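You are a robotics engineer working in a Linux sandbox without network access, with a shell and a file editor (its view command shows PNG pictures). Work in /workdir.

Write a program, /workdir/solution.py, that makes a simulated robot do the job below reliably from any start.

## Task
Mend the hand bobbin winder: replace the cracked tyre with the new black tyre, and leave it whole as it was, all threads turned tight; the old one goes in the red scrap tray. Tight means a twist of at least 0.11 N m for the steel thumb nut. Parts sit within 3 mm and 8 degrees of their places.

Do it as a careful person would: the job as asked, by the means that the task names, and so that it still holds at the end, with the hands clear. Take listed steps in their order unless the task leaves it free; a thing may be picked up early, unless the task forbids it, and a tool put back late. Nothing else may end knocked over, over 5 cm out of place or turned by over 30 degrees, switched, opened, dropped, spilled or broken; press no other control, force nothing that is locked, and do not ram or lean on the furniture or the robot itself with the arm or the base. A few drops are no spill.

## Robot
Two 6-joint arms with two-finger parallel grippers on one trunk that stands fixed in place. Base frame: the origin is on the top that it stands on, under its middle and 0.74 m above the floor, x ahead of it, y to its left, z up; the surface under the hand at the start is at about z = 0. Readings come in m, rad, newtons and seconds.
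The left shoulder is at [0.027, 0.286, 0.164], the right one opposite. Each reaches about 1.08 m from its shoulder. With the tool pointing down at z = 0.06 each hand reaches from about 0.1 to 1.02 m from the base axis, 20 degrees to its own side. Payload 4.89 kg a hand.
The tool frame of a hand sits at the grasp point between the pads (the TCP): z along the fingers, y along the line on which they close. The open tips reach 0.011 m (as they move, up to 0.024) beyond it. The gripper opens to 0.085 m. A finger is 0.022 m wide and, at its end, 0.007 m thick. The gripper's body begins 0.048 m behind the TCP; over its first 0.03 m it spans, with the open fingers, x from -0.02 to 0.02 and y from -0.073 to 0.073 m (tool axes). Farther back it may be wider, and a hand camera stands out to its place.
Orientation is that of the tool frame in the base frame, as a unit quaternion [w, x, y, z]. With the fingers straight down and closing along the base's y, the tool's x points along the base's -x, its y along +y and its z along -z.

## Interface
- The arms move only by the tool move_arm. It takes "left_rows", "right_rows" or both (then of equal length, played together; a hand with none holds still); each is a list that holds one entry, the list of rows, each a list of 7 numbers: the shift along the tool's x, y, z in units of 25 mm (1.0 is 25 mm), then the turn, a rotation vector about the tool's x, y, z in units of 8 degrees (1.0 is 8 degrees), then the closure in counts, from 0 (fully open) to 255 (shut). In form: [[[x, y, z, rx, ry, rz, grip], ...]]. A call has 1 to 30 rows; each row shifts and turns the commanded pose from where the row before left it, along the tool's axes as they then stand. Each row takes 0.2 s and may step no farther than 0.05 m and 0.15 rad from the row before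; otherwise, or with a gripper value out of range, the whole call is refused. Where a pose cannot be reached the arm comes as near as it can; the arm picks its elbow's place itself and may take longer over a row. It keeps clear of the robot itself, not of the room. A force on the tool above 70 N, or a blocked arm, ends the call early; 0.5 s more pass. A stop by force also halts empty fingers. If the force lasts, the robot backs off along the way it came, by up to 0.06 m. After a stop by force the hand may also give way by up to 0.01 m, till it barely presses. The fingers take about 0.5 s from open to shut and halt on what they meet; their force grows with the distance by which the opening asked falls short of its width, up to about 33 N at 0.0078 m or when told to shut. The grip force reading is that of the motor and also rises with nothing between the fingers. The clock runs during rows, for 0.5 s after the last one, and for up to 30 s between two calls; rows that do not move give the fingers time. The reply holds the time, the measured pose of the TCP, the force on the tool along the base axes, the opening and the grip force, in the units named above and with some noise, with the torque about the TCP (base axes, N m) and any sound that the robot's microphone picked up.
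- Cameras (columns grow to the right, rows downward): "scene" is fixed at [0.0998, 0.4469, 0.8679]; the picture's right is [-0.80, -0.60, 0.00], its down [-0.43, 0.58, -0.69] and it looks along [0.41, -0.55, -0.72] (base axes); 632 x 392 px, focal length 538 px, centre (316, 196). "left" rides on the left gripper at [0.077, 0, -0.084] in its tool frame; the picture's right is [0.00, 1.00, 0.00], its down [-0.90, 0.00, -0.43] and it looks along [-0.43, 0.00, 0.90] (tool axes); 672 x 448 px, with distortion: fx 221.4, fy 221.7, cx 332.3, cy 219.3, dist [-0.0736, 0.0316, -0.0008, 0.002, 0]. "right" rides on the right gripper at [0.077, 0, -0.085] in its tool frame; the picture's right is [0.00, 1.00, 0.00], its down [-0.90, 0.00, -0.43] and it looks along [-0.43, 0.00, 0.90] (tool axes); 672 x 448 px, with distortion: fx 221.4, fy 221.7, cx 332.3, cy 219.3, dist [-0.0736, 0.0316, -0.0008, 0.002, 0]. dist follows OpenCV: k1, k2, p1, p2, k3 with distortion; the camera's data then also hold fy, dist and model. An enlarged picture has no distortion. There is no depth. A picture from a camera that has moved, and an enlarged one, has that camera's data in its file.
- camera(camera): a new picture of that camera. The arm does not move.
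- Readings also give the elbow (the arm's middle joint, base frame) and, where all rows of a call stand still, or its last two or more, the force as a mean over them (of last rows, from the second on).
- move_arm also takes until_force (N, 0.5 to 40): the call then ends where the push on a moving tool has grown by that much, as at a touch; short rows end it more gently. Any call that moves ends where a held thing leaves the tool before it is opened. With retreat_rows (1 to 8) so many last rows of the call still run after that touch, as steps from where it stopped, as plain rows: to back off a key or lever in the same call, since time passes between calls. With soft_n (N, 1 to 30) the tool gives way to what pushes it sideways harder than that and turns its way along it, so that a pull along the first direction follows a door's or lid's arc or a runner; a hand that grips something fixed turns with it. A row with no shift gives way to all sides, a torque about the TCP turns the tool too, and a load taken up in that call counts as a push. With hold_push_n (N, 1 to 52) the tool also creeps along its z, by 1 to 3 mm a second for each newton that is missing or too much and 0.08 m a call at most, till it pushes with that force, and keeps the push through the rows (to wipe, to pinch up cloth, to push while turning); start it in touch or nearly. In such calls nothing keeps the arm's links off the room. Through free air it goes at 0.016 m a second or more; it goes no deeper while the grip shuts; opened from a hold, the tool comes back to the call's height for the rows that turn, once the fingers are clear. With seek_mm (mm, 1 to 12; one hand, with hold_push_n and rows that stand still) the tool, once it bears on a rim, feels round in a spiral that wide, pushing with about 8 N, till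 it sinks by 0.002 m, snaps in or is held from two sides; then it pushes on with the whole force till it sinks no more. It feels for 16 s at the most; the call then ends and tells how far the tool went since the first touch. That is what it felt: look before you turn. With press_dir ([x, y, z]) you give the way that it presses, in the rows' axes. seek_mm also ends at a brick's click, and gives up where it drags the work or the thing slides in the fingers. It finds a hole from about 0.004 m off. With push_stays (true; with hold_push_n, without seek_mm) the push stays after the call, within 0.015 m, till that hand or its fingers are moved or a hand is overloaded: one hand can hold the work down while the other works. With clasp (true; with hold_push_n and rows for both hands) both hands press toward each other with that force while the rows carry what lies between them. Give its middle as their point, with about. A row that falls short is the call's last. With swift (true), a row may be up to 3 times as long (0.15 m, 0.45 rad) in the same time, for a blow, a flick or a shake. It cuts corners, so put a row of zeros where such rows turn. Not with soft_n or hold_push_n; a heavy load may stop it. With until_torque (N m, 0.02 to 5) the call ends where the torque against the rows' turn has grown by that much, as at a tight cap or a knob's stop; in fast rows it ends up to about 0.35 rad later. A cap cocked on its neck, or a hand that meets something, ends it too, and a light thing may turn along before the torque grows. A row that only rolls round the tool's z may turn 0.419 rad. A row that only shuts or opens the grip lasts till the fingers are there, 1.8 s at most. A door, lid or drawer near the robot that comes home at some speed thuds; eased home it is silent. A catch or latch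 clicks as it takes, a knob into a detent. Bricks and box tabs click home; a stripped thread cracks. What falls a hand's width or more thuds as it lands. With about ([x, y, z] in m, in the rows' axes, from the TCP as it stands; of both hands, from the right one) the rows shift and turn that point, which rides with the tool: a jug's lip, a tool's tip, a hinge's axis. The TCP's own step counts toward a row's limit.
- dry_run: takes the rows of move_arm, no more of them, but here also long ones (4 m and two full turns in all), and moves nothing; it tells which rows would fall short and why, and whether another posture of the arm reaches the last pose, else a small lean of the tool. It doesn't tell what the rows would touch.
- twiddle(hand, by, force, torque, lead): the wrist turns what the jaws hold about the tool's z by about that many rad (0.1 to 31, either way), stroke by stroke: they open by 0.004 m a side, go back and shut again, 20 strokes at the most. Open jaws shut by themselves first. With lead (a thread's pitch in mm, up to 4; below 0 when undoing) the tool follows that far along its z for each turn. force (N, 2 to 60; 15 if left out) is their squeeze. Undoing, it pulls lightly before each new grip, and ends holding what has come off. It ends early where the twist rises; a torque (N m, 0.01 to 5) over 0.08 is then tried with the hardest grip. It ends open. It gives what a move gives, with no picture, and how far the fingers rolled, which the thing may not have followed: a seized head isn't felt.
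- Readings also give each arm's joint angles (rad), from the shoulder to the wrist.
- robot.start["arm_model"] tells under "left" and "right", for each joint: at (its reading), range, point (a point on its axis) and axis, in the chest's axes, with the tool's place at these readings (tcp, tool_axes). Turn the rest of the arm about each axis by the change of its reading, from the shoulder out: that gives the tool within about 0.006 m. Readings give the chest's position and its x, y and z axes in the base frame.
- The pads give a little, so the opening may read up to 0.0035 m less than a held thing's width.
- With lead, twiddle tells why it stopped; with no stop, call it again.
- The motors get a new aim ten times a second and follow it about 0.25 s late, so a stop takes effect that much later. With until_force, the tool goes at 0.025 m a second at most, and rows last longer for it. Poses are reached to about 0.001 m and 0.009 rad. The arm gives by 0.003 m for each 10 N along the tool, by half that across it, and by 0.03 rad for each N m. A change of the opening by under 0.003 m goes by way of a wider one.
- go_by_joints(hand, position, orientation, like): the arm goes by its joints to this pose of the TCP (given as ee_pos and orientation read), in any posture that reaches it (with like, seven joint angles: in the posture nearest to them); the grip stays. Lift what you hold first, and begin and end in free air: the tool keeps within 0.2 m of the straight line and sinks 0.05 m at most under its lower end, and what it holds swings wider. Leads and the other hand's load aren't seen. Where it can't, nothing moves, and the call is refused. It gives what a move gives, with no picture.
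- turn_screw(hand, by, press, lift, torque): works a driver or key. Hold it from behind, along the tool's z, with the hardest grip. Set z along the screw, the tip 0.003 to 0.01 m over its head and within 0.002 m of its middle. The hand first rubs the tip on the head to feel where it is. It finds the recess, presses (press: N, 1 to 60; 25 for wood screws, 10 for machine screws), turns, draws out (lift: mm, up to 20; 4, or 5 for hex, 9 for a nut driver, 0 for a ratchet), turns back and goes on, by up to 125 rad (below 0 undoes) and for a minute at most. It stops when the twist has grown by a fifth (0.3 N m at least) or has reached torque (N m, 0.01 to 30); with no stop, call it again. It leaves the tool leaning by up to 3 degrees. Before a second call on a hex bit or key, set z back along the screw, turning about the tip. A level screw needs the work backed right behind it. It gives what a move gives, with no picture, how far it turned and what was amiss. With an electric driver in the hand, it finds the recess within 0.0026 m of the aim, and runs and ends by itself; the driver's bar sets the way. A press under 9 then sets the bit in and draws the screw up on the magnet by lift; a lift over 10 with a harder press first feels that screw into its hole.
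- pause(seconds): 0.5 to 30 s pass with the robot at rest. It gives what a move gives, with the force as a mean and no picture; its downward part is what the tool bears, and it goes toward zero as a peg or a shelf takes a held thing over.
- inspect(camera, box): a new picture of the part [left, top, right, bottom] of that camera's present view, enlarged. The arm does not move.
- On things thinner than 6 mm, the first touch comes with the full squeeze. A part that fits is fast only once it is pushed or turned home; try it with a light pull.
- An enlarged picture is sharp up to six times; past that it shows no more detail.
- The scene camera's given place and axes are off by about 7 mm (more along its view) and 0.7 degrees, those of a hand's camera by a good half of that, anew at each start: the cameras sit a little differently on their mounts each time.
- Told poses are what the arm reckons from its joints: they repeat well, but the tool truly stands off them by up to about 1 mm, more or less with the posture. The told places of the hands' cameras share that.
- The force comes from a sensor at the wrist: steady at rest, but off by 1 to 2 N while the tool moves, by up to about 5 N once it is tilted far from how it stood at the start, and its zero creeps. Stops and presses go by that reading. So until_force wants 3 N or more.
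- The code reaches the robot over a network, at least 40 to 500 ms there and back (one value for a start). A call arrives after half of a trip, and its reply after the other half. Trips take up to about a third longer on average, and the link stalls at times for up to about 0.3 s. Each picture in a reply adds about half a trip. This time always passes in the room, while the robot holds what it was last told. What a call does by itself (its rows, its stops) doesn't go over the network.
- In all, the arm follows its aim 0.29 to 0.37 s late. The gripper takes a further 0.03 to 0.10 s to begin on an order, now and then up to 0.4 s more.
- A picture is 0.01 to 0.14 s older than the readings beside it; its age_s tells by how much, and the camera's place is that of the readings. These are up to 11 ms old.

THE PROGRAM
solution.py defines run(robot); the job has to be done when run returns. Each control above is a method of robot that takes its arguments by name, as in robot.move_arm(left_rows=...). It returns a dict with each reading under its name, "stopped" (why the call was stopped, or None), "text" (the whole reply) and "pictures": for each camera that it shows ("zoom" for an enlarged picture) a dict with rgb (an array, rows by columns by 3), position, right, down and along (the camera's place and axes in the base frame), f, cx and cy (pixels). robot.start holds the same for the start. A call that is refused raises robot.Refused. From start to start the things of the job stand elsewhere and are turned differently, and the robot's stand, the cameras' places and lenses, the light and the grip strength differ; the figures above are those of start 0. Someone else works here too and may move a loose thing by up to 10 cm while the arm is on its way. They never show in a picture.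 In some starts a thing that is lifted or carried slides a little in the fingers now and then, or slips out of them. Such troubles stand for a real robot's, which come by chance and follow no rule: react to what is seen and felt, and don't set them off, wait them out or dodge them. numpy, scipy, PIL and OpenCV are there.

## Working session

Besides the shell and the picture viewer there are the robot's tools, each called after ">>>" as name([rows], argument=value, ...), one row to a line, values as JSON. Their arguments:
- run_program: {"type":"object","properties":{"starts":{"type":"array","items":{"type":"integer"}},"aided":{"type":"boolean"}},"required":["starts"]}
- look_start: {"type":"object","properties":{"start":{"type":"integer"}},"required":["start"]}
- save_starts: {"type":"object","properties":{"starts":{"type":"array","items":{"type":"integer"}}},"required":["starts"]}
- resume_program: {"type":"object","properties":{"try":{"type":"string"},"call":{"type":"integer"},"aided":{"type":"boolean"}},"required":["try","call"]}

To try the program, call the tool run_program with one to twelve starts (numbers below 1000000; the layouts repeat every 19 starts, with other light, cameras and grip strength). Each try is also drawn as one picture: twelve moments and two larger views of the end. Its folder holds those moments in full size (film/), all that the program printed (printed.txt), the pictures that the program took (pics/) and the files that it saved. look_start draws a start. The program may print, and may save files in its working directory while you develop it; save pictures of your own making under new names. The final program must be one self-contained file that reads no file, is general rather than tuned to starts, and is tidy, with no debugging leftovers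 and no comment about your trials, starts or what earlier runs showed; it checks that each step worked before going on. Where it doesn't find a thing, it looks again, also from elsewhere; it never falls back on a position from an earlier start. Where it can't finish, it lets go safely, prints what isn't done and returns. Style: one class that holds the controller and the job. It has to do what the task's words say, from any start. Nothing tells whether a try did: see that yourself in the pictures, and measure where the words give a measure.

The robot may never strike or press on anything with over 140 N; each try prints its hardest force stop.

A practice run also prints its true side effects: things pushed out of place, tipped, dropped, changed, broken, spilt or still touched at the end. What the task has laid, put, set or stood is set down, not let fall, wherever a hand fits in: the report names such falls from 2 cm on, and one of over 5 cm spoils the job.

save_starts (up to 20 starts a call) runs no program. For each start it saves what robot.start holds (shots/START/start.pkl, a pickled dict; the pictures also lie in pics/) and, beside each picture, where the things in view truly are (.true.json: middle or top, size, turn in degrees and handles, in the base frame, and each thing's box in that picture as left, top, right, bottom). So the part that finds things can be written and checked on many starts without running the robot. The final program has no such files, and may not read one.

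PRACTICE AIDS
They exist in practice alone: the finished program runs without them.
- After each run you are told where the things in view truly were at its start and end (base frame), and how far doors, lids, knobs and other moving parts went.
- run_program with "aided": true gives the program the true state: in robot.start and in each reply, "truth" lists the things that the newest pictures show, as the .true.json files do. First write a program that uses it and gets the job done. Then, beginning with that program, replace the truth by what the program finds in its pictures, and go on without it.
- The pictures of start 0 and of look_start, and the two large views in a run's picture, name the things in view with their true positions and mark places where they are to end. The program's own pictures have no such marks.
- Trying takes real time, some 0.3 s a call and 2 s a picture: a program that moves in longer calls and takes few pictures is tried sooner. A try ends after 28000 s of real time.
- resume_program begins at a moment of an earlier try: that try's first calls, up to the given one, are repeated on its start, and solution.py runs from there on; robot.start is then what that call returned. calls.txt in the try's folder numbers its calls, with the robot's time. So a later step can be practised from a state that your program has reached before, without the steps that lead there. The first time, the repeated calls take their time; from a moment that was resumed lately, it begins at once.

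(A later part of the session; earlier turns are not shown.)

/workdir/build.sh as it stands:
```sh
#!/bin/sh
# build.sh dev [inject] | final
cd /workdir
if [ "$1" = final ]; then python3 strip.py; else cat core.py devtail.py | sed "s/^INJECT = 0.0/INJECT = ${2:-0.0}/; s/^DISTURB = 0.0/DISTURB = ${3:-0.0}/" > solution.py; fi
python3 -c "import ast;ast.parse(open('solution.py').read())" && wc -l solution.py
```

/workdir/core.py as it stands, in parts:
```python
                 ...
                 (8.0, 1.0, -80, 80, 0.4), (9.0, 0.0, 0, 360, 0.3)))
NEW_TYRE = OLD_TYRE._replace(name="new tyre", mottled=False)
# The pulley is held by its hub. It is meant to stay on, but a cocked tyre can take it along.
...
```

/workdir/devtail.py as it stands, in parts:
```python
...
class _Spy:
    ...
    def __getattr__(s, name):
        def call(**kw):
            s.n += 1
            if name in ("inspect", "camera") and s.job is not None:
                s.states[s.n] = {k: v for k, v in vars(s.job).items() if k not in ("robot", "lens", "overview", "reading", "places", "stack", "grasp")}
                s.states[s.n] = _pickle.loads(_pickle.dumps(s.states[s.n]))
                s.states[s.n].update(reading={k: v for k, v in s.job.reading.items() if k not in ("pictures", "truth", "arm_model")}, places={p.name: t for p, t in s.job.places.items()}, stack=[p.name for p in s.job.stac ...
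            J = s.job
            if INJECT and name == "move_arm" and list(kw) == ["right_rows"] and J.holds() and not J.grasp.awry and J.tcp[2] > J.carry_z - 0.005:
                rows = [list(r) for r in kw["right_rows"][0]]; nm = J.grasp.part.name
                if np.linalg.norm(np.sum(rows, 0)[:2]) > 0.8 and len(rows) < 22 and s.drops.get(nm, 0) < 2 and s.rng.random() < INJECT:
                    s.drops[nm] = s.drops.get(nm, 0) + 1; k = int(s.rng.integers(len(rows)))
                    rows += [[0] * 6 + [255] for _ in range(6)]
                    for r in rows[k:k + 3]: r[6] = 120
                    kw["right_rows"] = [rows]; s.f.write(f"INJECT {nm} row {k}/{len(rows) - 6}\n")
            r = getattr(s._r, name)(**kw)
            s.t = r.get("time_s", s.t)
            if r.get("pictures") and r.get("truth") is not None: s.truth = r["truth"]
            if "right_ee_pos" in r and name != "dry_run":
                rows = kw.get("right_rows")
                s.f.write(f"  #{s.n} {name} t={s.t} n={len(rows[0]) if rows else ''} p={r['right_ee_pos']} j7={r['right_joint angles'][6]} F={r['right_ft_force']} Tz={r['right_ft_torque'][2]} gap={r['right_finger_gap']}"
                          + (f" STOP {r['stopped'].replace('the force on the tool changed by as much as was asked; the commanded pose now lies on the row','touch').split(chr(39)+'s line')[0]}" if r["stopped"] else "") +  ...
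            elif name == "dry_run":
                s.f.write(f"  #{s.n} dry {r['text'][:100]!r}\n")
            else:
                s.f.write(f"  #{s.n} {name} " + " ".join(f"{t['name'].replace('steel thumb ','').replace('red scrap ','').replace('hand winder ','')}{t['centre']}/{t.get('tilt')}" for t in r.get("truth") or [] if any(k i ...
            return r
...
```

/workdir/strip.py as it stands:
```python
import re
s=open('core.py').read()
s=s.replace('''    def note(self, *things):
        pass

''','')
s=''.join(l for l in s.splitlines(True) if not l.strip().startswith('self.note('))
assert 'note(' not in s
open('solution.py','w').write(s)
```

>>> run_program(starts=[40,43,45,47,49,55], aided=true)

```text
start 40: the program crashed; ended at 13 s after 5 calls; force stops 0; side effects: none; picture: runs/021_start40/film.png
truly, at the start (base frame, m): drive wheel middle [0.323, 0.13, 0.054], turned -90.0 degrees; black tyre middle [0.277, -0.038, 0.014], turned -34.0 degrees; brass flange middle [0.323, 0.064, 0.05], turned -90.0 degrees; teal bobbin middle [0.323, 0.064, 0.059], turned -90.0 degrees; axle cap middle [0.323, 0.13, 0.058], turned -90.0 degrees; steel thumb nut middle [0.323, 0.064, 0.073], turned -90.0 degrees; cracked tyre middle [0.323, 0.063, 0.04], turned -90.0 degrees; scrap top [0.343, 0.34, 0.013], turned -90.0 degrees; hand winder leaflet middle [0.591, 0.1, 0.133], turned -90.0 degrees; yellow baby t-shirt middle [0.376, 0.604, 0.032], its own corners (two of the hem, then the upper outer ends) [[0.429, 0.638, 0.002], [0.393, 0.613, 0.002], [0.301, 0.653, 0.006], [0.422, 0.514, 0.001]], the middle of its top edge [0.3, 0.556, 0.008], 24% lying open; red scrap tray middle [0.343, 0.34, 0.02], turned -90.0 degrees; hand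 winder base middle [0.323, 0.1, 0.043], turned -90.0 degrees; cream project board middle [0.323, 0.1, 0.005], turned -90.0 degrees
truly, at the end (base frame, m): drive wheel middle [0.323, 0.13, 0.054], turned -90.0 degrees; black tyre middle [0.277, -0.038, 0.014], turned -34.0 degrees; brass flange middle [0.323, 0.064, 0.05], turned -90.0 degrees; teal bobbin middle [0.323, 0.064, 0.059], turned -90.0 degrees; axle cap middle [0.323, 0.13, 0.058], turned -90.0 degrees; steel thumb nut middle [0.323, 0.064, 0.073], turned -90.0 degrees; cracked tyre middle [0.323, 0.063, 0.04], turned -90.0 degrees; scrap top [0.343, 0.34, 0.013], turned -90.0 degrees; hand winder base middle [0.323, 0.1, 0.043], turned -90.0 degrees; cream project board middle [0.323, 0.1, 0.005], turned -90.0 degrees; hand winder leaflet middle [0.591, 0.1, 0.133], turned -90.0 degrees
Traceback (most recent call last):
  File "solution.py", line 1276, in run
    job.run()
    ~~~~~~~^^
  File "solution.py", line 1194, in run
    steps[0][1]()
    ~~~~~~~~~~~^^
  File "solution.py", line 669, in look_round
    self.overview = self.survey()
                    ~~~~~~~~~~~^^
  File "solution.py", line 661, in survey
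    view = self.look()
  File "solution.py", line 520, in look
    return self.view_of(self.robot.camera(camera="right")["pictures"]["right"])
                        ~~~~~~~~~~~~~~~~~^^^^^^^^^^^^^^^^
  File "solution.py", line 1225, in call
    s.states[s.n] = _pickle.loads(_pickle.dumps(s.states[s.n]))
                                  ~~~~~~~~~~~~~^^^^^^^^^^^^^^^
AttributeError: Can't get local object 'run.<locals>.hook.<locals>.call'

Traceback (most recent call last):
  File "solution.py", line 1279, in run
    _pickle.dump(spy.states, open("states.pkl", "wb"))
    ~~~~~~~~~~~~^^^^^^^^^^^^^^^^^^^^^^^^^^^^^^^^^^^^^^
AttributeError: Can't get local object 'run.<locals>.hook.<locals>.call'

start 43: the program crashed; ended at 11 s after 5 calls; force stops 0; side effects: none; picture: runs/021_start43/film.png
truly, at the start (base frame, m): drive wheel middle [0.223, 0.03, 0.054], turned -90.0 degrees; black tyre middle [0.246, -0.126, 0.014], turned -88.0 degrees; brass flange middle [0.223, -0.036, 0.05], turned -90.0 degrees; teal bobbin middle [0.223, -0.036, 0.059], turned -90.0 degrees; axle cap middle [0.223, 0.03, 0.058], turned -90.0 degrees; steel thumb nut middle [0.223, -0.036, 0.073], turned -90.0 degrees; cracked tyre middle [0.223, -0.037, 0.04], turned -90.0 degrees; scrap top [0.243, 0.24, 0.013], turned -90.0 degrees; hand winder leaflet middle [0.491, 0.0, 0.133], turned -90.0 degrees; red scrap tray middle [0.243, 0.24, 0.02], turned -90.0 degrees; pink baby t-shirt middle [0.277, -0.497, 0.033], its own corners (two of the hem, then the upper outer ends) [[0.311, -0.473, 0.007], [0.327, -0.539, 0.002], [0.313, -0.559, 0.001], [0.209, -0.442, 0.001]], the middle of its top edge [0.297, -0.535, 0.041], 21% lying open; hand winder base middle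 [0.223, 0.0, 0.043], turned -90.0 degrees
truly, at the end (base frame, m): drive wheel middle [0.223, 0.03, 0.054], turned -90.0 degrees; black tyre middle [0.246, -0.126, 0.014], turned -88.0 degrees; brass flange middle [0.223, -0.036, 0.05], turned -90.0 degrees; axle cap middle [0.223, 0.03, 0.058], turned -90.0 degrees; steel thumb nut middle [0.223, -0.036, 0.073], turned -90.0 degrees; cracked tyre middle [0.223, -0.037, 0.04], turned -90.0 degrees; scrap top [0.243, 0.24, 0.013], turned -90.0 degrees; hand winder leaflet middle [0.491, 0.0, 0.133], turned -90.0 degrees; hand winder base middle [0.223, 0.0, 0.043], turned -90.0 degrees; cream project board middle [0.223, 0.0, 0.005], turned -90.0 degrees
Traceback (most recent call last):
  File "solution.py", line 1276, in run
    job.run()
    ~~~~~~~^^
  File "solution.py", line 1194, in run
    steps[0][1]()
    ~~~~~~~~~~~^^
  File "solution.py", line 669, in look_round
    self.overview = self.survey()
                    ~~~~~~~~~~~^^
  File "solution.py", line 661, in survey
    view = self.look()
  File "solution.py", line 520, in look
    return self.view_of(self.robot.camera(camera="right")["pictures"]["right"])
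                        ~~~~~~~~~~~~~~~~~^^^^^^^^^^^^^^^^
  File "solution.py", line 1225, in call
    s.states[s.n] = _pickle.loads(_pickle.dumps(s.states[s.n]))
                                  ~~~~~~~~~~~~~^^^^^^^^^^^^^^^
AttributeError: Can't get local object 'run.<locals>.hook.<locals>.call'

Traceback (most recent call last):
  File "solution.py", line 1279, in run
    _pickle.dump(spy.states, open("states.pkl", "wb"))
    ~~~~~~~~~~~~^^^^^^^^^^^^^^^^^^^^^^^^^^^^^^^^^^^^^^
AttributeError: Can't get local object 'run.<locals>.hook.<locals>.call'

start 45: the program crashed; ended at 13 s after 5 calls; force stops 0; side effects: none; picture: runs/021_start45/film.png
truly, at the start (base frame, m): drive wheel middle [0.373, -0.07, 0.054], turned -90.0 degrees; black tyre middle [0.472, -0.142, 0.014], turned 23.0 degrees; brass flange middle [0.373, -0.136, 0.05], turned -90.0 degrees; teal bobbin middle [0.373, -0.136, 0.059], turned -90.0 degrees; axle cap middle [0.373, -0.07, 0.058], turned -90.0 degrees; steel thumb nut middle [0.373, -0.136, 0.073], turned -90.0 degrees; cracked tyre middle [0.373, -0.136, 0.04], turned -90.0 degrees; scrap top [0.393, 0.14, 0.013], turned -90.0 degrees; hand winder leaflet middle [0.648, -0.117, 0.133], turned -89.0 degrees; red scrap tray middle [0.393, 0.14, 0.02], turned -90.0 degrees; pink baby t-shirt middle [0.427, -0.596, 0.033], its own corners (two of the hem, then the upper outer ends) [[0.462, -0.573, 0.007], [0.478, -0.638, 0.002], [0.463, -0.659, 0.001], [0.359, -0.542, 0.001]], the middle of its top edge [0.447, -0.634, 0.041], 21% lying open; hand winder base middle [0.373, -0.1, 0.043], turned -90.0 degrees; cream project board middle [0.373, -0.1, 0.005], turned -90.0 degrees; yellow baby t-shirt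 middle [0.426, 0.405, 0.032], its own corners (two of the hem, then the upper outer ends) [[0.478, 0.438, 0.002], [0.443, 0.413, 0.002], [0.35, 0.453, 0.006], [0.471, 0.314, 0.001]], the middle of its top edge [0.35, 0.356, 0.008], 24% lying open
truly, at the end (base frame, m): drive wheel middle [0.373, -0.07, 0.054], turned -90.0 degrees; black tyre middle [0.472, -0.142, 0.014], turned 23.0 degrees; brass flange middle [0.373, -0.136, 0.05], turned -90.0 degrees; teal bobbin middle [0.373, -0.136, 0.059], turned -90.0 degrees; axle cap middle [0.373, -0.07, 0.058], turned -90.0 degrees; steel thumb nut middle [0.373, -0.136, 0.073], turned -90.0 degrees; cracked tyre middle [0.373, -0.136, 0.04], turned -90.0 degrees; scrap top [0.393, 0.14, 0.013], turned -90.0 degrees; hand winder base middle [0.373, -0.1, 0.043], turned -90.0 degrees; cream project board middle [0.373, -0.1, 0.005], turned -90.0 degrees; red scrap tray middle [0.393, 0.14, 0.02], turned -90.0 degrees; hand winder leaflet middle [0.648, -0.117, 0.133], turned -89.0 degrees
Traceback (most recent call last):
  File "solution.py", line 1276, in run
    job.run()
    ~~~~~~~^^
  File "solution.py", line 1194, in run
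    steps[0][1]()
    ~~~~~~~~~~~^^
  File "solution.py", line 669, in look_round
    self.overview = self.survey()
                    ~~~~~~~~~~~^^
  File "solution.py", line 661, in survey
    view = self.look()
  File "solution.py", line 520, in look
    return self.view_of(self.robot.camera(camera="right")["pictures"]["right"])
                        ~~~~~~~~~~~~~~~~~^^^^^^^^^^^^^^^^
  File "solution.py", line 1225, in call
    s.states[s.n] = _pickle.loads(_pickle.dumps(s.states[s.n]))
                                  ~~~~~~~~~~~~~^^^^^^^^^^^^^^^
AttributeError: Can't get local object 'run.<locals>.hook.<locals>.call'

Traceback (most recent call last):
  File "solution.py", line 1279, in run
    _pickle.dump(spy.states, open("states.pkl", "wb"))
    ~~~~~~~~~~~~^^^^^^^^^^^^^^^^^^^^^^^^^^^^^^^^^^^^^^
AttributeError: Can't get local object 'run.<locals>.hook.<locals>.call'

start 47: the program crashed; ended at 12 s after 5 calls; force stops 0; side effects: none; picture: runs/021_start47/film.png
truly, at the start (base frame, m): drive wheel middle [0.273, 0.03, 0.054], turned -90.0 degrees; black tyre middle [0.195, -0.272, 0.014], turned 45.0 degrees; brass flange middle [0.273, -0.036, 0.05], turned -90.0 degrees; teal bobbin middle [0.273, -0.036, 0.059], turned -90.0 degrees; axle cap middle [0.273, 0.03, 0.058], turned -90.0 degrees; steel thumb nut middle [0.273, -0.036, 0.073], turned -90.0 degrees; cracked tyre middle [0.273, -0.037, 0.04], turned -90.0 degrees; scrap top [0.293, 0.24, 0.013], turned -90.0 degrees; hand winder leaflet middle [0.541, 0.0, 0.133], turned -90.0 degrees; red scrap tray middle [0.293, 0.24, 0.02], turned -90.0 degrees; pink baby t-shirt middle [0.327, -0.497, 0.033], its own corners (two of the hem, then the upper outer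 ends) [[0.361, -0.473, 0.007], [0.377, -0.539, 0.002], [0.363, -0.559, 0.001], [0.259, -0.442, 0.001]], the middle of its top edge [0.347, -0.535, 0.041], 21% lying open; hand winder base middle [0.273, 0.0, 0.043], turned -90.0 degrees; cream project board middle [0.273, 0.0, 0.005], turned -90.0 degrees; yellow baby t-shirt middle [0.326, 0.504, 0.032], its own corners (two of the hem, then the upper outer ends) [[0.379, 0.538, 0.002], [0.343, 0.513, 0.002], [0.251, 0.553, 0.006], [0.372, 0.414, 0.001]], the middle of its top edge [0.25, 0.456, 0.008], 24% lying open
truly, at the end (base frame, m): drive wheel middle [0.273, 0.03, 0.054], turned -90.0 degrees; black tyre middle [0.195, -0.272, 0.014], turned 45.0 degrees; brass flange middle [0.273, -0.036, 0.05], turned -90.0 degrees; teal bobbin middle [0.273, -0.036, 0.059], turned -90.0 degrees; axle cap middle [0.273, 0.03, 0.058], turned -90.0 degrees; steel thumb nut middle [0.273, -0.036, 0.073], turned -90.0 degrees; cracked tyre middle [0.273, -0.037, 0.04], turned -90.0 degrees; scrap top [0.293, 0.24, 0.013], turned -90.0 degrees; hand winder leaflet middle [0.541, 0.0, 0.133], turned -90.0 degrees; hand winder base middle [0.273, 0.0, 0.043], turned -90.0 degrees; cream project board middle [0.273, 0.0, 0.005], turned -90.0 degrees
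Traceback (most recent call last):
  File "solution.py", line 1276, in run
    job.run()
    ~~~~~~~^^
  File "solution.py", line 1194, in run
    steps[0][1]()
    ~~~~~~~~~~~^^
  File "solution.py", line 669, in look_round
    self.overview = self.survey()
                    ~~~~~~~~~~~^^
  File "solution.py", line 661, in survey
    view = self.look()
  File "solution.py", line 520, in look
    return self.view_of(self.robot.camera(camera="right")["pictures"]["right"])
                        ~~~~~~~~~~~~~~~~~^^^^^^^^^^^^^^^^
  File "solution.py", line 1225, in call
    s.states[s.n] = _pickle.loads(_pickle.dumps(s.states[s.n]))
                                  ~~~~~~~~~~~~~^^^^^^^^^^^^^^^
AttributeError: Can't get local object 'run.<locals>.hook.<locals>.call'

Traceback (most recent call last):
  File "solution.py", line 1279, in run
    _pickle.dump(spy.states, open("states.pkl", "wb"))
    ~~~~~~~~~~~~^^^^^^^^^^^^^^^^^^^^^^^^^^^^^^^^^^^^^^
AttributeError: Can't get local object 'run.<locals>.hook.<locals>.call'

start 49: the program crashed; ended at 13 s after 5 calls; force stops 0; side effects: none; picture: runs/021_start49/film.png
truly, at the start (base frame, m): drive wheel middle [0.373, -0.07, 0.054], turned -90.0 degrees; black tyre middle [0.47, -0.047, 0.014], turned 136.0 degrees; brass flange middle [0.373, -0.136, 0.05], turned -90.0 degrees; teal bobbin middle [0.373, -0.136, 0.059], turned -90.0 degrees; axle cap middle [0.373, -0.07, 0.058], turned -90.0 degrees; steel thumb nut middle [0.373, -0.136, 0.073], turned -90.0 degrees; cracked tyre middle [0.373, -0.136, 0.04], turned -90.0 degrees; scrap top [0.393, 0.14, 0.013], turned -90.0 degrees; hand winder leaflet middle [0.646, -0.037, 0.133], turned -89.0 degrees; red scrap tray middle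 [0.393, 0.14, 0.02], turned -90.0 degrees; pink baby t-shirt middle [0.427, -0.596, 0.033], its own corners (two of the hem, then the upper outer ends) [[0.462, -0.573, 0.007], [0.478, -0.638, 0.002], [0.463, -0.659, 0.001], [0.359, -0.542, 0.001]], the middle of its top edge [0.447, -0.634, 0.041], 21% lying open; hand winder base middle [0.373, -0.1, 0.043], turned -90.0 degrees; cream project board middle [0.373, -0.1, 0.005], turned -90.0 degrees
truly, at the end (base frame, m): drive wheel middle [0.373, -0.07, 0.054], turned -90.0 degrees; black tyre middle [0.47, -0.047, 0.014], turned 136.0 degrees; brass flange middle [0.373, -0.136, 0.05], turned -90.0 degrees; teal bobbin middle [0.373, -0.136, 0.059], turned -90.0 degrees; axle cap middle [0.373, -0.07, 0.058], turned -90.0 degrees; steel thumb nut middle [0.373, -0.136, 0.073], turned -90.0 degrees; cracked tyre middle [0.373, -0.136, 0.04], turned -90.0 degrees; scrap top [0.393, 0.14, 0.013], turned -90.0 degrees; hand winder base middle [0.373, -0.1, 0.043], turned -90.0 degrees; cream project board middle [0.373, -0.1, 0.005], turned -90.0 degrees; hand winder leaflet middle [0.646, -0.037, 0.133], turned -89.0 degrees; red scrap tray middle [0.393, 0.14, 0.02], turned -90.0 degrees
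Traceback (most recent call last):
  File "solution.py", line 1276, in run
    job.run()
    ~~~~~~~^^
  File "solution.py", line 1194, in run
    steps[0][1]()
    ~~~~~~~~~~~^^
  File "solution.py", line 669, in look_round
    self.overview = self.survey()
                    ~~~~~~~~~~~^^
  File "solution.py", line 661, in survey
    view = self.look()
  File "solution.py", line 520, in look
    return self.view_of(self.robot.camera(camera="right")["pictures"]["right"])
                        ~~~~~~~~~~~~~~~~~^^^^^^^^^^^^^^^^
  File "solution.py", line 1225, in call
    s.states[s.n] = _pickle.loads(_pickle.dumps(s.states[s.n]))
                                  ~~~~~~~~~~~~~^^^^^^^^^^^^^^^
AttributeError: Can't get local object 'run.<locals>.hook.<locals>.call'

Traceback (most recent call last):
  File "solution.py", line 1279, in run
    _pickle.dump(spy.states, open("states.pkl", "wb"))
    ~~~~~~~~~~~~^^^^^^^^^^^^^^^^^^^^^^^^^^^^^^^^^^^^^^
AttributeError: Can't get local object 'run.<locals>.hook.<locals>.call'

start 55: the program crashed; ended at 13 s after 5 calls; force stops 0; side effects: none; picture: runs/021_start55/film.png
truly, at the start (base frame, m): drive wheel middle [0.323, -0.07, 0.054], turned -90.0 degrees; black tyre middle [0.283, -0.371, 0.014], turned -40.0 degrees; brass flange middle [0.323, -0.136, 0.05], turned -90.0 degrees; teal bobbin middle [0.323, -0.136, 0.059], turned -90.0 degrees; axle cap middle [0.323, -0.07, 0.058], turned -90.0 degrees; steel thumb nut middle [0.323, -0.136, 0.073], turned -90.0 degrees; cracked tyre middle [0.323, -0.136, 0.04], turned -90.0 degrees; scrap top [0.343, 0.14, 0.013], turned -90.0 degrees; hand winder leaflet middle [0.591, -0.1, 0.133], turned -90.0 degrees; red scrap tray middle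 [0.343, 0.14, 0.02], turned -90.0 degrees; pink baby t-shirt middle [0.377, -0.596, 0.033], its own corners (two of the hem, then the upper outer ends) [[0.412, -0.573, 0.007], [0.428, -0.638, 0.002], [0.413, -0.659, 0.001], [0.309, -0.542, 0.001]], the middle of its top edge [0.397, -0.634, 0.041], 21% lying open; hand winder base middle [0.323, -0.1, 0.043], turned -90.0 degrees; cream project board middle [0.323, -0.1, 0.005], turned -90.0 degrees
truly, at the end (base frame, m): drive wheel middle [0.323, -0.07, 0.054], turned -90.0 degrees; black tyre middle [0.283, -0.371, 0.014], turned -40.0 degrees; brass flange middle [0.323, -0.136, 0.05], turned -90.0 degrees; teal bobbin middle [0.323, -0.136, 0.059], turned -90.0 degrees; axle cap middle [0.323, -0.07, 0.058], turned -90.0 degrees; steel thumb nut middle [0.323, -0.136, 0.073], turned -90.0 degrees; cracked tyre middle [0.323, -0.136, 0.04], turned -90.0 degrees; scrap top [0.343, 0.14, 0.013], turned -90.0 degrees; hand winder base middle [0.323, -0.1, 0.043], turned -90.0 degrees; cream project board middle [0.323, -0.1, 0.005], turned -90.0 degrees; hand winder leaflet middle [0.591, -0.1, 0.133], turned -90.0 degrees; red scrap tray middle [0.343, 0.14, 0.02], turned -90.0 degrees
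Traceback (most recent call last):
  File "solution.py", line 1276, in run
    job.run()
    ~~~~~~~^^
  File "solution.py", line 1194, in run
    steps[0][1]()
    ~~~~~~~~~~~^^
  File "solution.py", line 669, in look_round
    self.overview = self.survey()
                    ~~~~~~~~~~~^^
  File "solution.py", line 661, in survey
    view = self.look()
  File "solution.py", line 520, in look
    return self.view_of(self.robot.camera(camera="right")["pictures"]["right"])
                        ~~~~~~~~~~~~~~~~~^^^^^^^^^^^^^^^^
  File "solution.py", line 1225, in call
    s.states[s.n] = _pickle.loads(_pickle.dumps(s.states[s.n]))
                                  ~~~~~~~~~~~~~^^^^^^^^^^^^^^^
AttributeError: Can't get local object 'run.<locals>.hook.<locals>.call'

Traceback (most recent call last):
  File "solution.py", line 1279, in run
    _pickle.dump(spy.states, open("states.pkl", "wb"))
    ~~~~~~~~~~~~^^^^^^^^^^^^^^^^^^^^^^^^^^^^^^^^^^^^^^
AttributeError: Can't get local object 'run.<locals>.hook.<locals>.call'
```

```bash
cd /workdir && sed -i 's/if k not in ("robot", "lens", "overview", "reading", "places", "stack", "grasp")}/if k not in ("robot", "lens", "overview", "reading", "places", "stack", "grasp") and not callable(v)}/' devtail.py && ./build.sh dev 0.0 1.0
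```

```text
1279 solution.py
```

>>> run_program(starts=[40,43,45,47,55], aided=true)

```text
start 40: the program ran to its end; ended at 872 s after 264 calls; force stops 0; side effects: none; picture: runs/022_start40/film.png
truly, at the start (base frame, m): drive wheel middle [0.323, 0.13, 0.054], turned -90.0 degrees; black tyre middle [0.277, -0.038, 0.014], turned -34.0 degrees; brass flange middle [0.323, 0.064, 0.05], turned -90.0 degrees; teal bobbin middle [0.323, 0.064, 0.059], turned -90.0 degrees; axle cap middle [0.323, 0.13, 0.058], turned -90.0 degrees; steel thumb nut middle [0.323, 0.064, 0.073], turned -90.0 degrees; cracked tyre middle [0.323, 0.063, 0.04], turned -90.0 degrees; scrap top [0.343, 0.34, 0.013], turned -90.0 degrees; hand winder leaflet middle [0.591, 0.1, 0.133], turned -90.0 degrees; yellow baby t-shirt middle [0.376, 0.604, 0.032], its own corners (two of the hem, then the upper outer ends) [[0.429, 0.638, 0.002], [0.393, 0.613, 0.002], [0.301, 0.653, 0.006], [0.422, 0.514, 0.001]], the middle of its top edge [0.3, 0.556, 0.008], 24% lying open; red scrap tray middle [0.343, 0.34, 0.02], turned -90.0 degrees; hand winder base middle [0.323, 0.1, 0.043], turned -90.0 degrees; cream project board middle [0.323, 0.1, 0.005], turned -90.0 degrees
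truly, at the end (base frame, m): drive wheel middle [0.323, 0.129, 0.054], turned -91.0 degrees; black tyre middle [0.322, 0.062, 0.04], turned -38.0 degrees; brass flange middle [0.322, 0.063, 0.05], turned -90.0 degrees; teal bobbin middle [0.322, 0.062, 0.059], turned -92.0 degrees; axle cap middle [0.323, 0.129, 0.058], turned -91.0 degrees; steel thumb nut middle [0.322, 0.062, 0.073], turned -107.0 degrees; cracked tyre middle [0.344, 0.34, 0.018], turned -90.0 degrees; scrap top [0.343, 0.34, 0.013], turned -90.0 degrees; hand winder base middle [0.322, 0.099, 0.043], turned -91.0 degrees; cream project board middle [0.323, 0.1, 0.005], turned -90.0 degrees; hand winder leaflet middle [0.591, 0.1, 0.133], turned -90.0 degrees; red scrap tray middle [0.343, 0.34, 0.02], turned -90.0 degrees
The winder is mended.

start 43: the program ran to its end; ended at 825 s after 304 calls; force stops 0; side effects: none; picture: runs/022_start43/film.png
truly, at the start (base frame, m): drive wheel middle [0.223, 0.03, 0.054], turned -90.0 degrees; black tyre middle [0.246, -0.126, 0.014], turned -88.0 degrees; brass flange middle [0.223, -0.036, 0.05], turned -90.0 degrees; teal bobbin middle [0.223, -0.036, 0.059], turned -90.0 degrees; axle cap middle [0.223, 0.03, 0.058], turned -90.0 degrees; steel thumb nut middle [0.223, -0.036, 0.073], turned -90.0 degrees; cracked tyre middle [0.223, -0.037, 0.04], turned -90.0 degrees; scrap top [0.243, 0.24, 0.013], turned -90.0 degrees; hand winder leaflet middle [0.491, 0.0, 0.133], turned -90.0 degrees; red scrap tray middle [0.243, 0.24, 0.02], turned -90.0 degrees; pink baby t-shirt middle [0.277, -0.497, 0.033], its own corners (two of the hem, then the upper outer ends) [[0.311, -0.473, 0.007], [0.327, -0.539, 0.002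], [0.313, -0.559, 0.001], [0.209, -0.442, 0.001]], the middle of its top edge [0.297, -0.535, 0.041], 21% lying open; hand winder base middle [0.223, 0.0, 0.043], turned -90.0 degrees
truly, at the end (base frame, m): drive wheel middle [0.222, 0.029, 0.054], turned -91.0 degrees; black tyre middle [0.221, -0.038, 0.04], turned -91.0 degrees; brass flange middle [0.221, -0.038, 0.05], turned -89.0 degrees; teal bobbin middle [0.221, -0.038, 0.059], turned -21.0 degrees; axle cap middle [0.222, 0.029, 0.058], turned -91.0 degrees; steel thumb nut middle [0.221, -0.038, 0.073], turned -105.0 degrees; cracked tyre middle [0.245, 0.239, 0.018], turned -87.0 degrees; scrap top [0.243, 0.24, 0.013], turned -90.0 degrees; hand winder base middle [0.222, -0.001, 0.043], turned -91.0 degrees; cream project board middle [0.223, 0.0, 0.005], turned -90.0 degrees; hand winder leaflet middle [0.491, 0.0, 0.133], turned -90.0 degrees; red scrap tray middle [0.243, 0.24, 0.02], turned -90.0 degrees
The winder is mended.

start 45: the program ran to its end; ended at 728 s after 247 calls; force stops 0; side effects: none; picture: runs/022_start45/film.png
truly, at the start (base frame, m): drive wheel middle [0.373, -0.07, 0.054], turned -90.0 degrees; black tyre middle [0.472, -0.142, 0.014], turned 23.0 degrees; brass flange middle [0.373, -0.136, 0.05], turned -90.0 degrees; teal bobbin middle [0.373, -0.136, 0.059], turned -90.0 degrees; axle cap middle [0.373, -0.07, 0.058], turned -90.0 degrees; steel thumb nut middle [0.373, -0.136, 0.073], turned -90.0 degrees; cracked tyre middle [0.373, -0.136, 0.04], turned -90.0 degrees; scrap top [0.393, 0.14, 0.013], turned -90.0 degrees; hand winder leaflet middle [0.648, -0.117, 0.133], turned -89.0 degrees; red scrap tray middle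 [0.393, 0.14, 0.02], turned -90.0 degrees; pink baby t-shirt middle [0.427, -0.596, 0.033], its own corners (two of the hem, then the upper outer ends) [[0.462, -0.573, 0.007], [0.478, -0.638, 0.002], [0.463, -0.659, 0.001], [0.359, -0.542, 0.001]], the middle of its top edge [0.447, -0.634, 0.041], 21% lying open; hand winder base middle [0.373, -0.1, 0.043], turned -90.0 degrees; cream project board middle [0.373, -0.1, 0.005], turned -90.0 degrees; yellow baby t-shirt middle [0.426, 0.405, 0.032], its own corners (two of the hem, then the upper outer ends) [[0.478, 0.438, 0.002], [0.443, 0.413, 0.002], [0.35, 0.453, 0.006], [0.471, 0.314, 0.001]], the middle of its top edge [0.35, 0.356, 0.008], 24% lying open
truly, at the end (base frame, m): drive wheel middle [0.372, -0.071, 0.054], turned -91.0 degrees; black tyre middle [0.37, -0.138, 0.04], turned 86.0 degrees; brass flange middle [0.37, -0.138, 0.05], turned -90.0 degrees; teal bobbin middle [0.37, -0.138, 0.059], turned -92.0 degrees; axle cap middle [0.372, -0.071, 0.058], turned -91.0 degrees; steel thumb nut middle [0.371, -0.138, 0.073], turned -138.0 degrees; cracked tyre middle [0.394, 0.139, 0.018], turned -83.0 degrees; scrap top [0.393, 0.14, 0.013], turned -90.0 degrees; hand winder base middle [0.371, -0.101, 0.043], turned -91.0 degrees; cream project board middle [0.373, -0.1, 0.005], turned -90.0 degrees; hand winder leaflet middle [0.648, -0.117, 0.133], turned -89.0 degrees; red scrap tray middle [0.393, 0.14, 0.02], turned -90.0 degrees
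The winder is mended.

start 47: the program ran to its end; ended at 907 s after 384 calls; force stops 0; side effects: none; picture: runs/022_start47/film.png
truly, at the start (base frame, m): drive wheel middle [0.273, 0.03, 0.054], turned -90.0 degrees; black tyre middle [0.195, -0.272, 0.014], turned 45.0 degrees; brass flange middle [0.273, -0.036, 0.05], turned -90.0 degrees; teal bobbin middle [0.273, -0.036, 0.059], turned -90.0 degrees; axle cap middle [0.273, 0.03, 0.058], turned -90.0 degrees; steel thumb nut middle [0.273, -0.036, 0.073], turned -90.0 degrees; cracked tyre middle [0.273, -0.037, 0.04], turned -90.0 degrees; scrap top [0.293, 0.24, 0.013], turned -90.0 degrees; hand winder leaflet middle [0.541, 0.0, 0.133], turned -90.0 degrees; red scrap tray middle [0.293, 0.24, 0.02], turned -90.0 degrees; pink baby t-shirt middle [0.327, -0.497, 0.033], its own corners (two of the hem, then the upper outer ends) [[0.361, -0.473, 0.007], [0.377, -0.539, 0.002], [0.363, -0.559, 0.001], [0.259, -0.442, 0.001]], the middle of its top edge [0.347, -0.535, 0.041], 21% lying open; hand winder base middle [0.273, 0.0, 0.043], turned -90.0 degrees; cream project board middle [0.273, 0.0, 0.005], turned -90.0 degrees; yellow baby t-shirt middle [0.326, 0.504, 0.032], its own corners (two of the hem, then the upper outer ends) [[0.379, 0.538, 0.002], [0.343, 0.513, 0.002], [0.251, 0.553, 0.006], [0.372, 0.414, 0.001]], the middle of its top edge [0.25, 0.456, 0.008], 24% lying open
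truly, at the end (base frame, m): drive wheel middle [0.272, 0.029, 0.054], turned -91.0 degrees; black tyre middle [0.272, -0.038, 0.04], turned 48.0 degrees; brass flange middle [0.272, -0.037, 0.05], turned -135.0 degrees; teal bobbin middle [0.272, -0.038, 0.059], turned -97.0 degrees; axle cap middle [0.272, 0.029, 0.058], turned -91.0 degrees; steel thumb nut middle [0.272, -0.038, 0.073], turned -92.0 degrees; cracked tyre middle [0.293, 0.239, 0.018], turned -91.0 degrees; scrap top [0.293, 0.24, 0.013], turned -90.0 degrees; hand winder base middle [0.272, -0.001, 0.043], turned -91.0 degrees; cream project board middle [0.273, 0.0, 0.005], turned -90.0 degrees; hand winder leaflet middle [0.541, 0.0, 0.133], turned -90.0 degrees; red scrap tray middle [0.293, 0.24, 0.02], turned -90.0 degrees
The winder is mended.

start 55: the program ran to its end; ended at 896 s after 312 calls; force stops 0; side effects: none; picture: runs/022_start55/film.png
truly, at the start (base frame, m): drive wheel middle [0.323, -0.07, 0.054], turned -90.0 degrees; black tyre middle [0.283, -0.371, 0.014], turned -40.0 degrees; brass flange middle [0.323, -0.136, 0.05], turned -90.0 degrees; teal bobbin middle [0.323, -0.136, 0.059], turned -90.0 degrees; axle cap middle [0.323, -0.07, 0.058], turned -90.0 degrees; steel thumb nut middle [0.323, -0.136, 0.073], turned -90.0 degrees; cracked tyre middle [0.323, -0.136, 0.04], turned -90.0 degrees; scrap top [0.343, 0.14, 0.013], turned -90.0 degrees; hand winder leaflet middle [0.591, -0.1, 0.133], turned -90.0 degrees; red scrap tray middle [0.343, 0.14, 0.02], turned -90.0 degrees; pink baby t-shirt middle [0.377, -0.596, 0.033], its own corners (two of the hem, then the upper outer ends) [[0.412, -0.573, 0.007], [0.428, -0.638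, 0.002], [0.413, -0.659, 0.001], [0.309, -0.542, 0.001]], the middle of its top edge [0.397, -0.634, 0.041], 21% lying open; hand winder base middle [0.323, -0.1, 0.043], turned -90.0 degrees; cream project board middle [0.323, -0.1, 0.005], turned -90.0 degrees
truly, at the end (base frame, m): drive wheel middle [0.322, -0.071, 0.054], turned -91.0 degrees; black tyre middle [0.321, -0.138, 0.04], turned -27.0 degrees; brass flange middle [0.321, -0.137, 0.05], turned -91.0 degrees; teal bobbin middle [0.321, -0.138, 0.059], turned -77.0 degrees; axle cap middle [0.322, -0.071, 0.058], turned -91.0 degrees; steel thumb nut middle [0.321, -0.137, 0.073], turned -92.0 degrees; cracked tyre middle [0.342, 0.141, 0.018], turned -89.0 degrees; scrap top [0.343, 0.14, 0.013], turned -90.0 degrees; hand winder base middle [0.322, -0.101, 0.043], turned -91.0 degrees; cream project board middle [0.323, -0.1, 0.005], turned -90.0 degrees; hand winder leaflet middle [0.591, -0.1, 0.133], turned -90.0 degrees; red scrap tray middle [0.343, 0.14, 0.02], turned -90.0 degrees
The winder is mended.
```

```bash
cd /workdir; for r in runs/022_start*; do echo "== $r"; grep -h "INJECT\| spindle \| winder \| round \| lie " $r/log.txt | sed 's/pulley/P/;s/cracked tyre/O/g;s/new tyre/T/g;s/flange/F/g;s/bobbin/B/g;s/thumb nut/N/g' | awk '/INJECT/{n=7} n>0{print; n--}' | cut -c1-110; done | head -150
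```

```text
== runs/022_start40
INJECT moved winder before reach_round [-0.0099, -0.0705, 0.0]
100s round N [0.2826, 0.0934, -0.7157] 0.024 -0.001
112s spindle [P O F B] [0.3088, -0.0102, 0.0801] 0.052 0.000
112s spindle [P O F B N] [0.3193, -0.0099, 0.0801] 0.049 0.000
112s spindle [P O F B N] [0.3201, -0.0115, 0.0801] 0.051 2.500
112s spindle [P O F B N] [0.3256, 0.0079, 0.0801] 0.092 5.000
114s spindle [P O F B] [0.3261, -0.0067, 0.0801] 0.045 0.000
INJECT moved winder before check_spindle [0.0048, -0.0205, 0.0]
362s spindle [P O F] [0.3268, 0.0423, 0.0801] 0.154 0.000
362s spindle [P O F B] [0.3261, 0.0556, 0.0801] 0.154 0.000
364s spindle [P O F] [0.3272, 0.0459, 0.0801] 0.190 0.000
364s spindle [P O F B] [0.3257, 0.0568, 0.0801] 0.134 0.000
371s winder [0.324, 0.132, 0.0] [0.3243, 0.0641, 0.0801] 0.538
377s spindle [P O F] [0.3237, 0.0623, 0.0801] 0.342 0.000
INJECT moved part before find [-0.0182, 0.0189, 0.0]
537s round F [0.2422, 0.1727, 0.469] 0.026 -0.003
546s spindle [P T] [0.324, 0.0629, 0.0801] 0.461 0.000
562s spindle [P T] [0.324, 0.0627, 0.0801] 0.164 0.000
562s spindle [P T F] [0.3238, 0.063, 0.0801] 0.453 0.000
INJECT moved part before find [0.0494, 0.0304, 0.0]
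586s lie B [0.3452, -0.0459, 0.0259] [-0.35, 0.18, 0.92] 0.187 0.148 0
625s round B [-0.06, 0.18, 0.99] 0.020 0.001
633s spindle [P T F] [0.3238, 0.0629, 0.0801] 0.435 0.000
649s spindle [P T F] [0.3239, 0.0628, 0.0801] 0.343 0.000
649s spindle [P T F B] [0.3239, 0.0627, 0.0801] 0.467 0.000
664s round N [0.3548, 0.2858, 0.0393] 0.024 0.006
== runs/022_start43
INJECT moved winder before calibrate [0.0256, -0.0523, 0.0]
46s winder [0.226, 0.028, 0.0] [0.2276, -0.0388, 0.0795] 0.574
100s spindle [P O F B] [0.2236, -0.0364, 0.081] 0.195 0.000
100s spindle [P O F B N] [0.2235, -0.0364, 0.081] 0.401 0.000
100s spindle [P O F B N] [0.2235, -0.038, 0.081] 0.357 2.500
100s spindle [P O F B N] [0.2235, -0.0397, 0.081] 0.378 5.000
113s round N [-0.2117, 0.0352, -0.0008] 0.024 0.000
INJECT moved tray before find_tray [0.015, -0.0791, 0.0]
415s round T [-0.2764, 0.5663, -0.1122] 0.032 0.001
422s spindle [P] [0.2231, -0.0366, 0.081] 0.453 0.000
441s spindle [P] [0.2232, -0.0366, 0.081] 0.335 0.000
441s spindle [P T] [0.2233, -0.0365, 0.081] 0.350 0.000
INJECT moved part before find [0.0447, 0.0451, 0.0]
457s lie F [0.3209, -0.1681, 0.0291] [0.95, -0.01, 0.32] 0.153 0.011 0
488s round F [-0.3285, 0.4367, -0.031] 0.026 -0.003
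495s spindle [P T] [0.2231, -0.0366, 0.081] 0.349 0.000
508s spindle [P T] [0.223, -0.0367, 0.081] 0.115 0.000
508s spindle [P T F] [0.223, -0.0365, 0.081] 0.469 0.000
INJECT moved part before reach_round [-0.0136, -0.0461, 0.0]
519s round B [0.63, 0.4, 11.8] 0.020 -0.000
536s lie B [0.2174, -0.2606, 0.0161] [0.97, -0.01, 0.25] 0.184 0.112 0
569s round B [-0.7893, 0.0569, -0.3677] 0.020 0.269
590s spindle [P T F] [0.2232, -0.0365, 0.081] 0.474 0.000
590s spindle [P T F B] [0.2231, -0.0366, 0.081] 0.056 0.000
601s round B [-0.1813, -0.0113, 0.785] 0.020 0.001
== runs/022_start45
INJECT moved winder before reach_round [-0.0114, 0.0282, 0.0]
80s round N [0.765, 0.3844, 0.1688] 0.024 -0.003
90s spindle [P O F B] [0.3755, -0.0929, 0.0808] 0.082 0.000
90s spindle [P O F B N] [0.3748, -0.0946, 0.0808] 0.117 0.000
90s spindle [P O F B N] [0.3754, -0.0965, 0.0808] 0.116 2.500
90s spindle [P O F B N] [0.3755, -0.0981, 0.0808] 0.119 5.000
91s spindle [P O F B] [0.3488, -0.1051, 0.0808] 0.066 0.000
INJECT moved tray before find_tray [0.0223, -0.0311, 0.0]
408s round T [0.0384, -0.1217, -0.421] 0.032 0.002
416s spindle [P] [0.3731, -0.1363, 0.0808] 0.484 0.000
430s spindle [P] [0.3728, -0.1361, 0.0808] 0.387 0.000
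430s spindle [P T] [0.3728, -0.1362, 0.0808] 0.446 0.000
442s round F [0.7169, -0.1895, -0.246] 0.026 -0.004
450s spindle [P T] [0.373, -0.1362, 0.0808] 0.481 0.000
INJECT moved part before find [-0.0372, -0.0112, 0.0]
483s lie B [0.3139, -0.2481, 0.0157] [-0.01, -0.0, 1.0] 0.632 0.596 3
502s round B [0.3054, -0.2093, 0.0996] 0.020 0.000
509s spindle [P T F] [0.3728, -0.1362, 0.0808] 0.455 0.000
522s spindle [P T F] [0.3728, -0.1365, 0.0808] 0.348 0.000
522s spindle [P T F B] [0.3729, -0.1365, 0.0808] 0.484 0.000
533s round N [-0.0895, 0.3936, -0.8145] 0.024 -0.001
== runs/022_start47
INJECT moved winder before reach_round [0.0307, 0.0285, 0.0]
318s round F [0.23, 0.45, 0.97] 0.026 -0.003
324s spindle [P O] [0.2892, -0.0094, 0.0805] 0.068 0.000
324s spindle [P O F] [0.2896, -0.0097, 0.0805] 0.068 0.000
326s spindle [P O] [0.2889, 0.0031, 0.0805] 0.073 0.000
326s spindle [P O F] [0.2937, -0.0065, 0.0805] 0.073 0.000
330s winder [0.272, 0.027, 0.0] [0.2721, -0.0377, 0.0805] 0.624
INJECT moved tray before find_tray [-0.0304, 0.0071, 0.0]
401s round T [0.4731, 0.0434, 0.0167] 0.032 0.273
422s spindle [] [0.2723, -0.0378, 0.0805] 0.273 0.000
422s spindle [P] [0.2724, -0.038, 0.0805] 0.495 0.000
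425s spindle [P] [0.2727, -0.0382, 0.0805] 0.496 0.000
425s spindle [P T] [0.2727, -0.0381, 0.0805] 0.088 0.000
436s round T [0.4995, -0.2717, -0.6158] 0.032 0.001
INJECT moved part before find [-0.042, -0.0664, 0.0]
484s lie T [0.2171, -0.2667, 0.015] [0.95, 0.04, 0.3] 0.236 0.062 3
513s round T [-0.6003, -0.048, -0.2154] 0.032 0.001
INJECT moved winder before thread_on [-0.0138, 0.0012, 0.0]
520s spindle [P] [0.2671, -0.0421, 0.0805] 0.080 0.000
537s spindle [] [0.2723, -0.0378, 0.0805] 0.251 0.000
537s spindle [P] [0.2724, -0.038, 0.0805] 0.495 0.000
540s spindle [P] [0.2725, -0.0379, 0.0805] 0.560 0.000
540s spindle [P T] [0.2724, -0.0378, 0.0805] 0.125 0.000
551s round T [0.8745, 0.1283, 0.1691] 0.032 -0.003
INJECT moved part before reach_round [0.0278, -0.0432, 0.0]
584s round F [0.6424, 0.1719, -0.1201] 0.026 0.002
604s lie F [0.3353, -0.1761, 0.0102] [-0.2706, 0.8566, 0.4394] 0.000 0.125 3
633s round F [0.27, 0.5, -1.13] 0.026 -0.002
652s round F [0.639, 0.676, -0.3108] 0.026 -0.001
660s spindle [P T] [0.2727, -0.0379, 0.0805] 0.411 0.000
672s spindle [P T] [0.2724, -0.0379, 0.0805] 0.144 0.000
== runs/022_start55
INJECT moved winder before calibrate [0.001, 0.0427, 0.0]
53s winder [0.3284, -0.0678, 0.0] [0.329, -0.134, 0.0763] 0.438
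120s spindle [P O F B] [0.3222, -0.1365, 0.0802] 0.256 0.000
120s spindle [P O F B N] [0.3223, -0.1364, 0.0802] 0.400 0.000
120s spindle [P O F B N] [0.3223, -0.138, 0.0802] 0.371 2.500
120s spindle [P O F B N] [0.3223, -0.1397, 0.0802] 0.372 5.000
136s round N [-0.52, -0.2412, 0.0999] 0.024 0.000
INJECT moved tray before find_tray [0.0037, 0.0252, 0.0]
INJECT moved part before find [0.0344, 0.0106, 0.0]
466s lie T [0.2822, -0.3708, 0.0145] [-0.01, -0.01, 1.0] 0.669 0.632 3
INJECT moved part before reach_round [0.0144, -0.0132, 0.0]
495s round T [0.39, -0.07, 6.6] 0.032 -0.000
521s round T [0.6651, 0.4853, 0.8299] 0.032 0.270
546s spindle [] [0.3211, -0.1369, 0.0802] 0.261 0.000
546s spindle [P] [0.3211, -0.137, 0.0802] 0.504 0.000
INJECT moved winder before check_spindle [0.0215, 0.0286, 0.0]
550s spindle [P] [0.3283, -0.1015, 0.0802] 0.045 0.000
550s spindle [P T] [0.3387, -0.0943, 0.0802] 0.065 0.000
552s spindle [P] [0.3381, -0.0992, 0.0802] 0.029 0.000
552s spindle [P T] [0.3315, -0.1032, 0.0802] 0.086 0.000
558s winder [0.322, -0.072, 0.0] [0.3217, -0.1358, 0.0802] 0.483
563s spindle [P] [0.3214, -0.1369, 0.0802] 0.501 0.000
```

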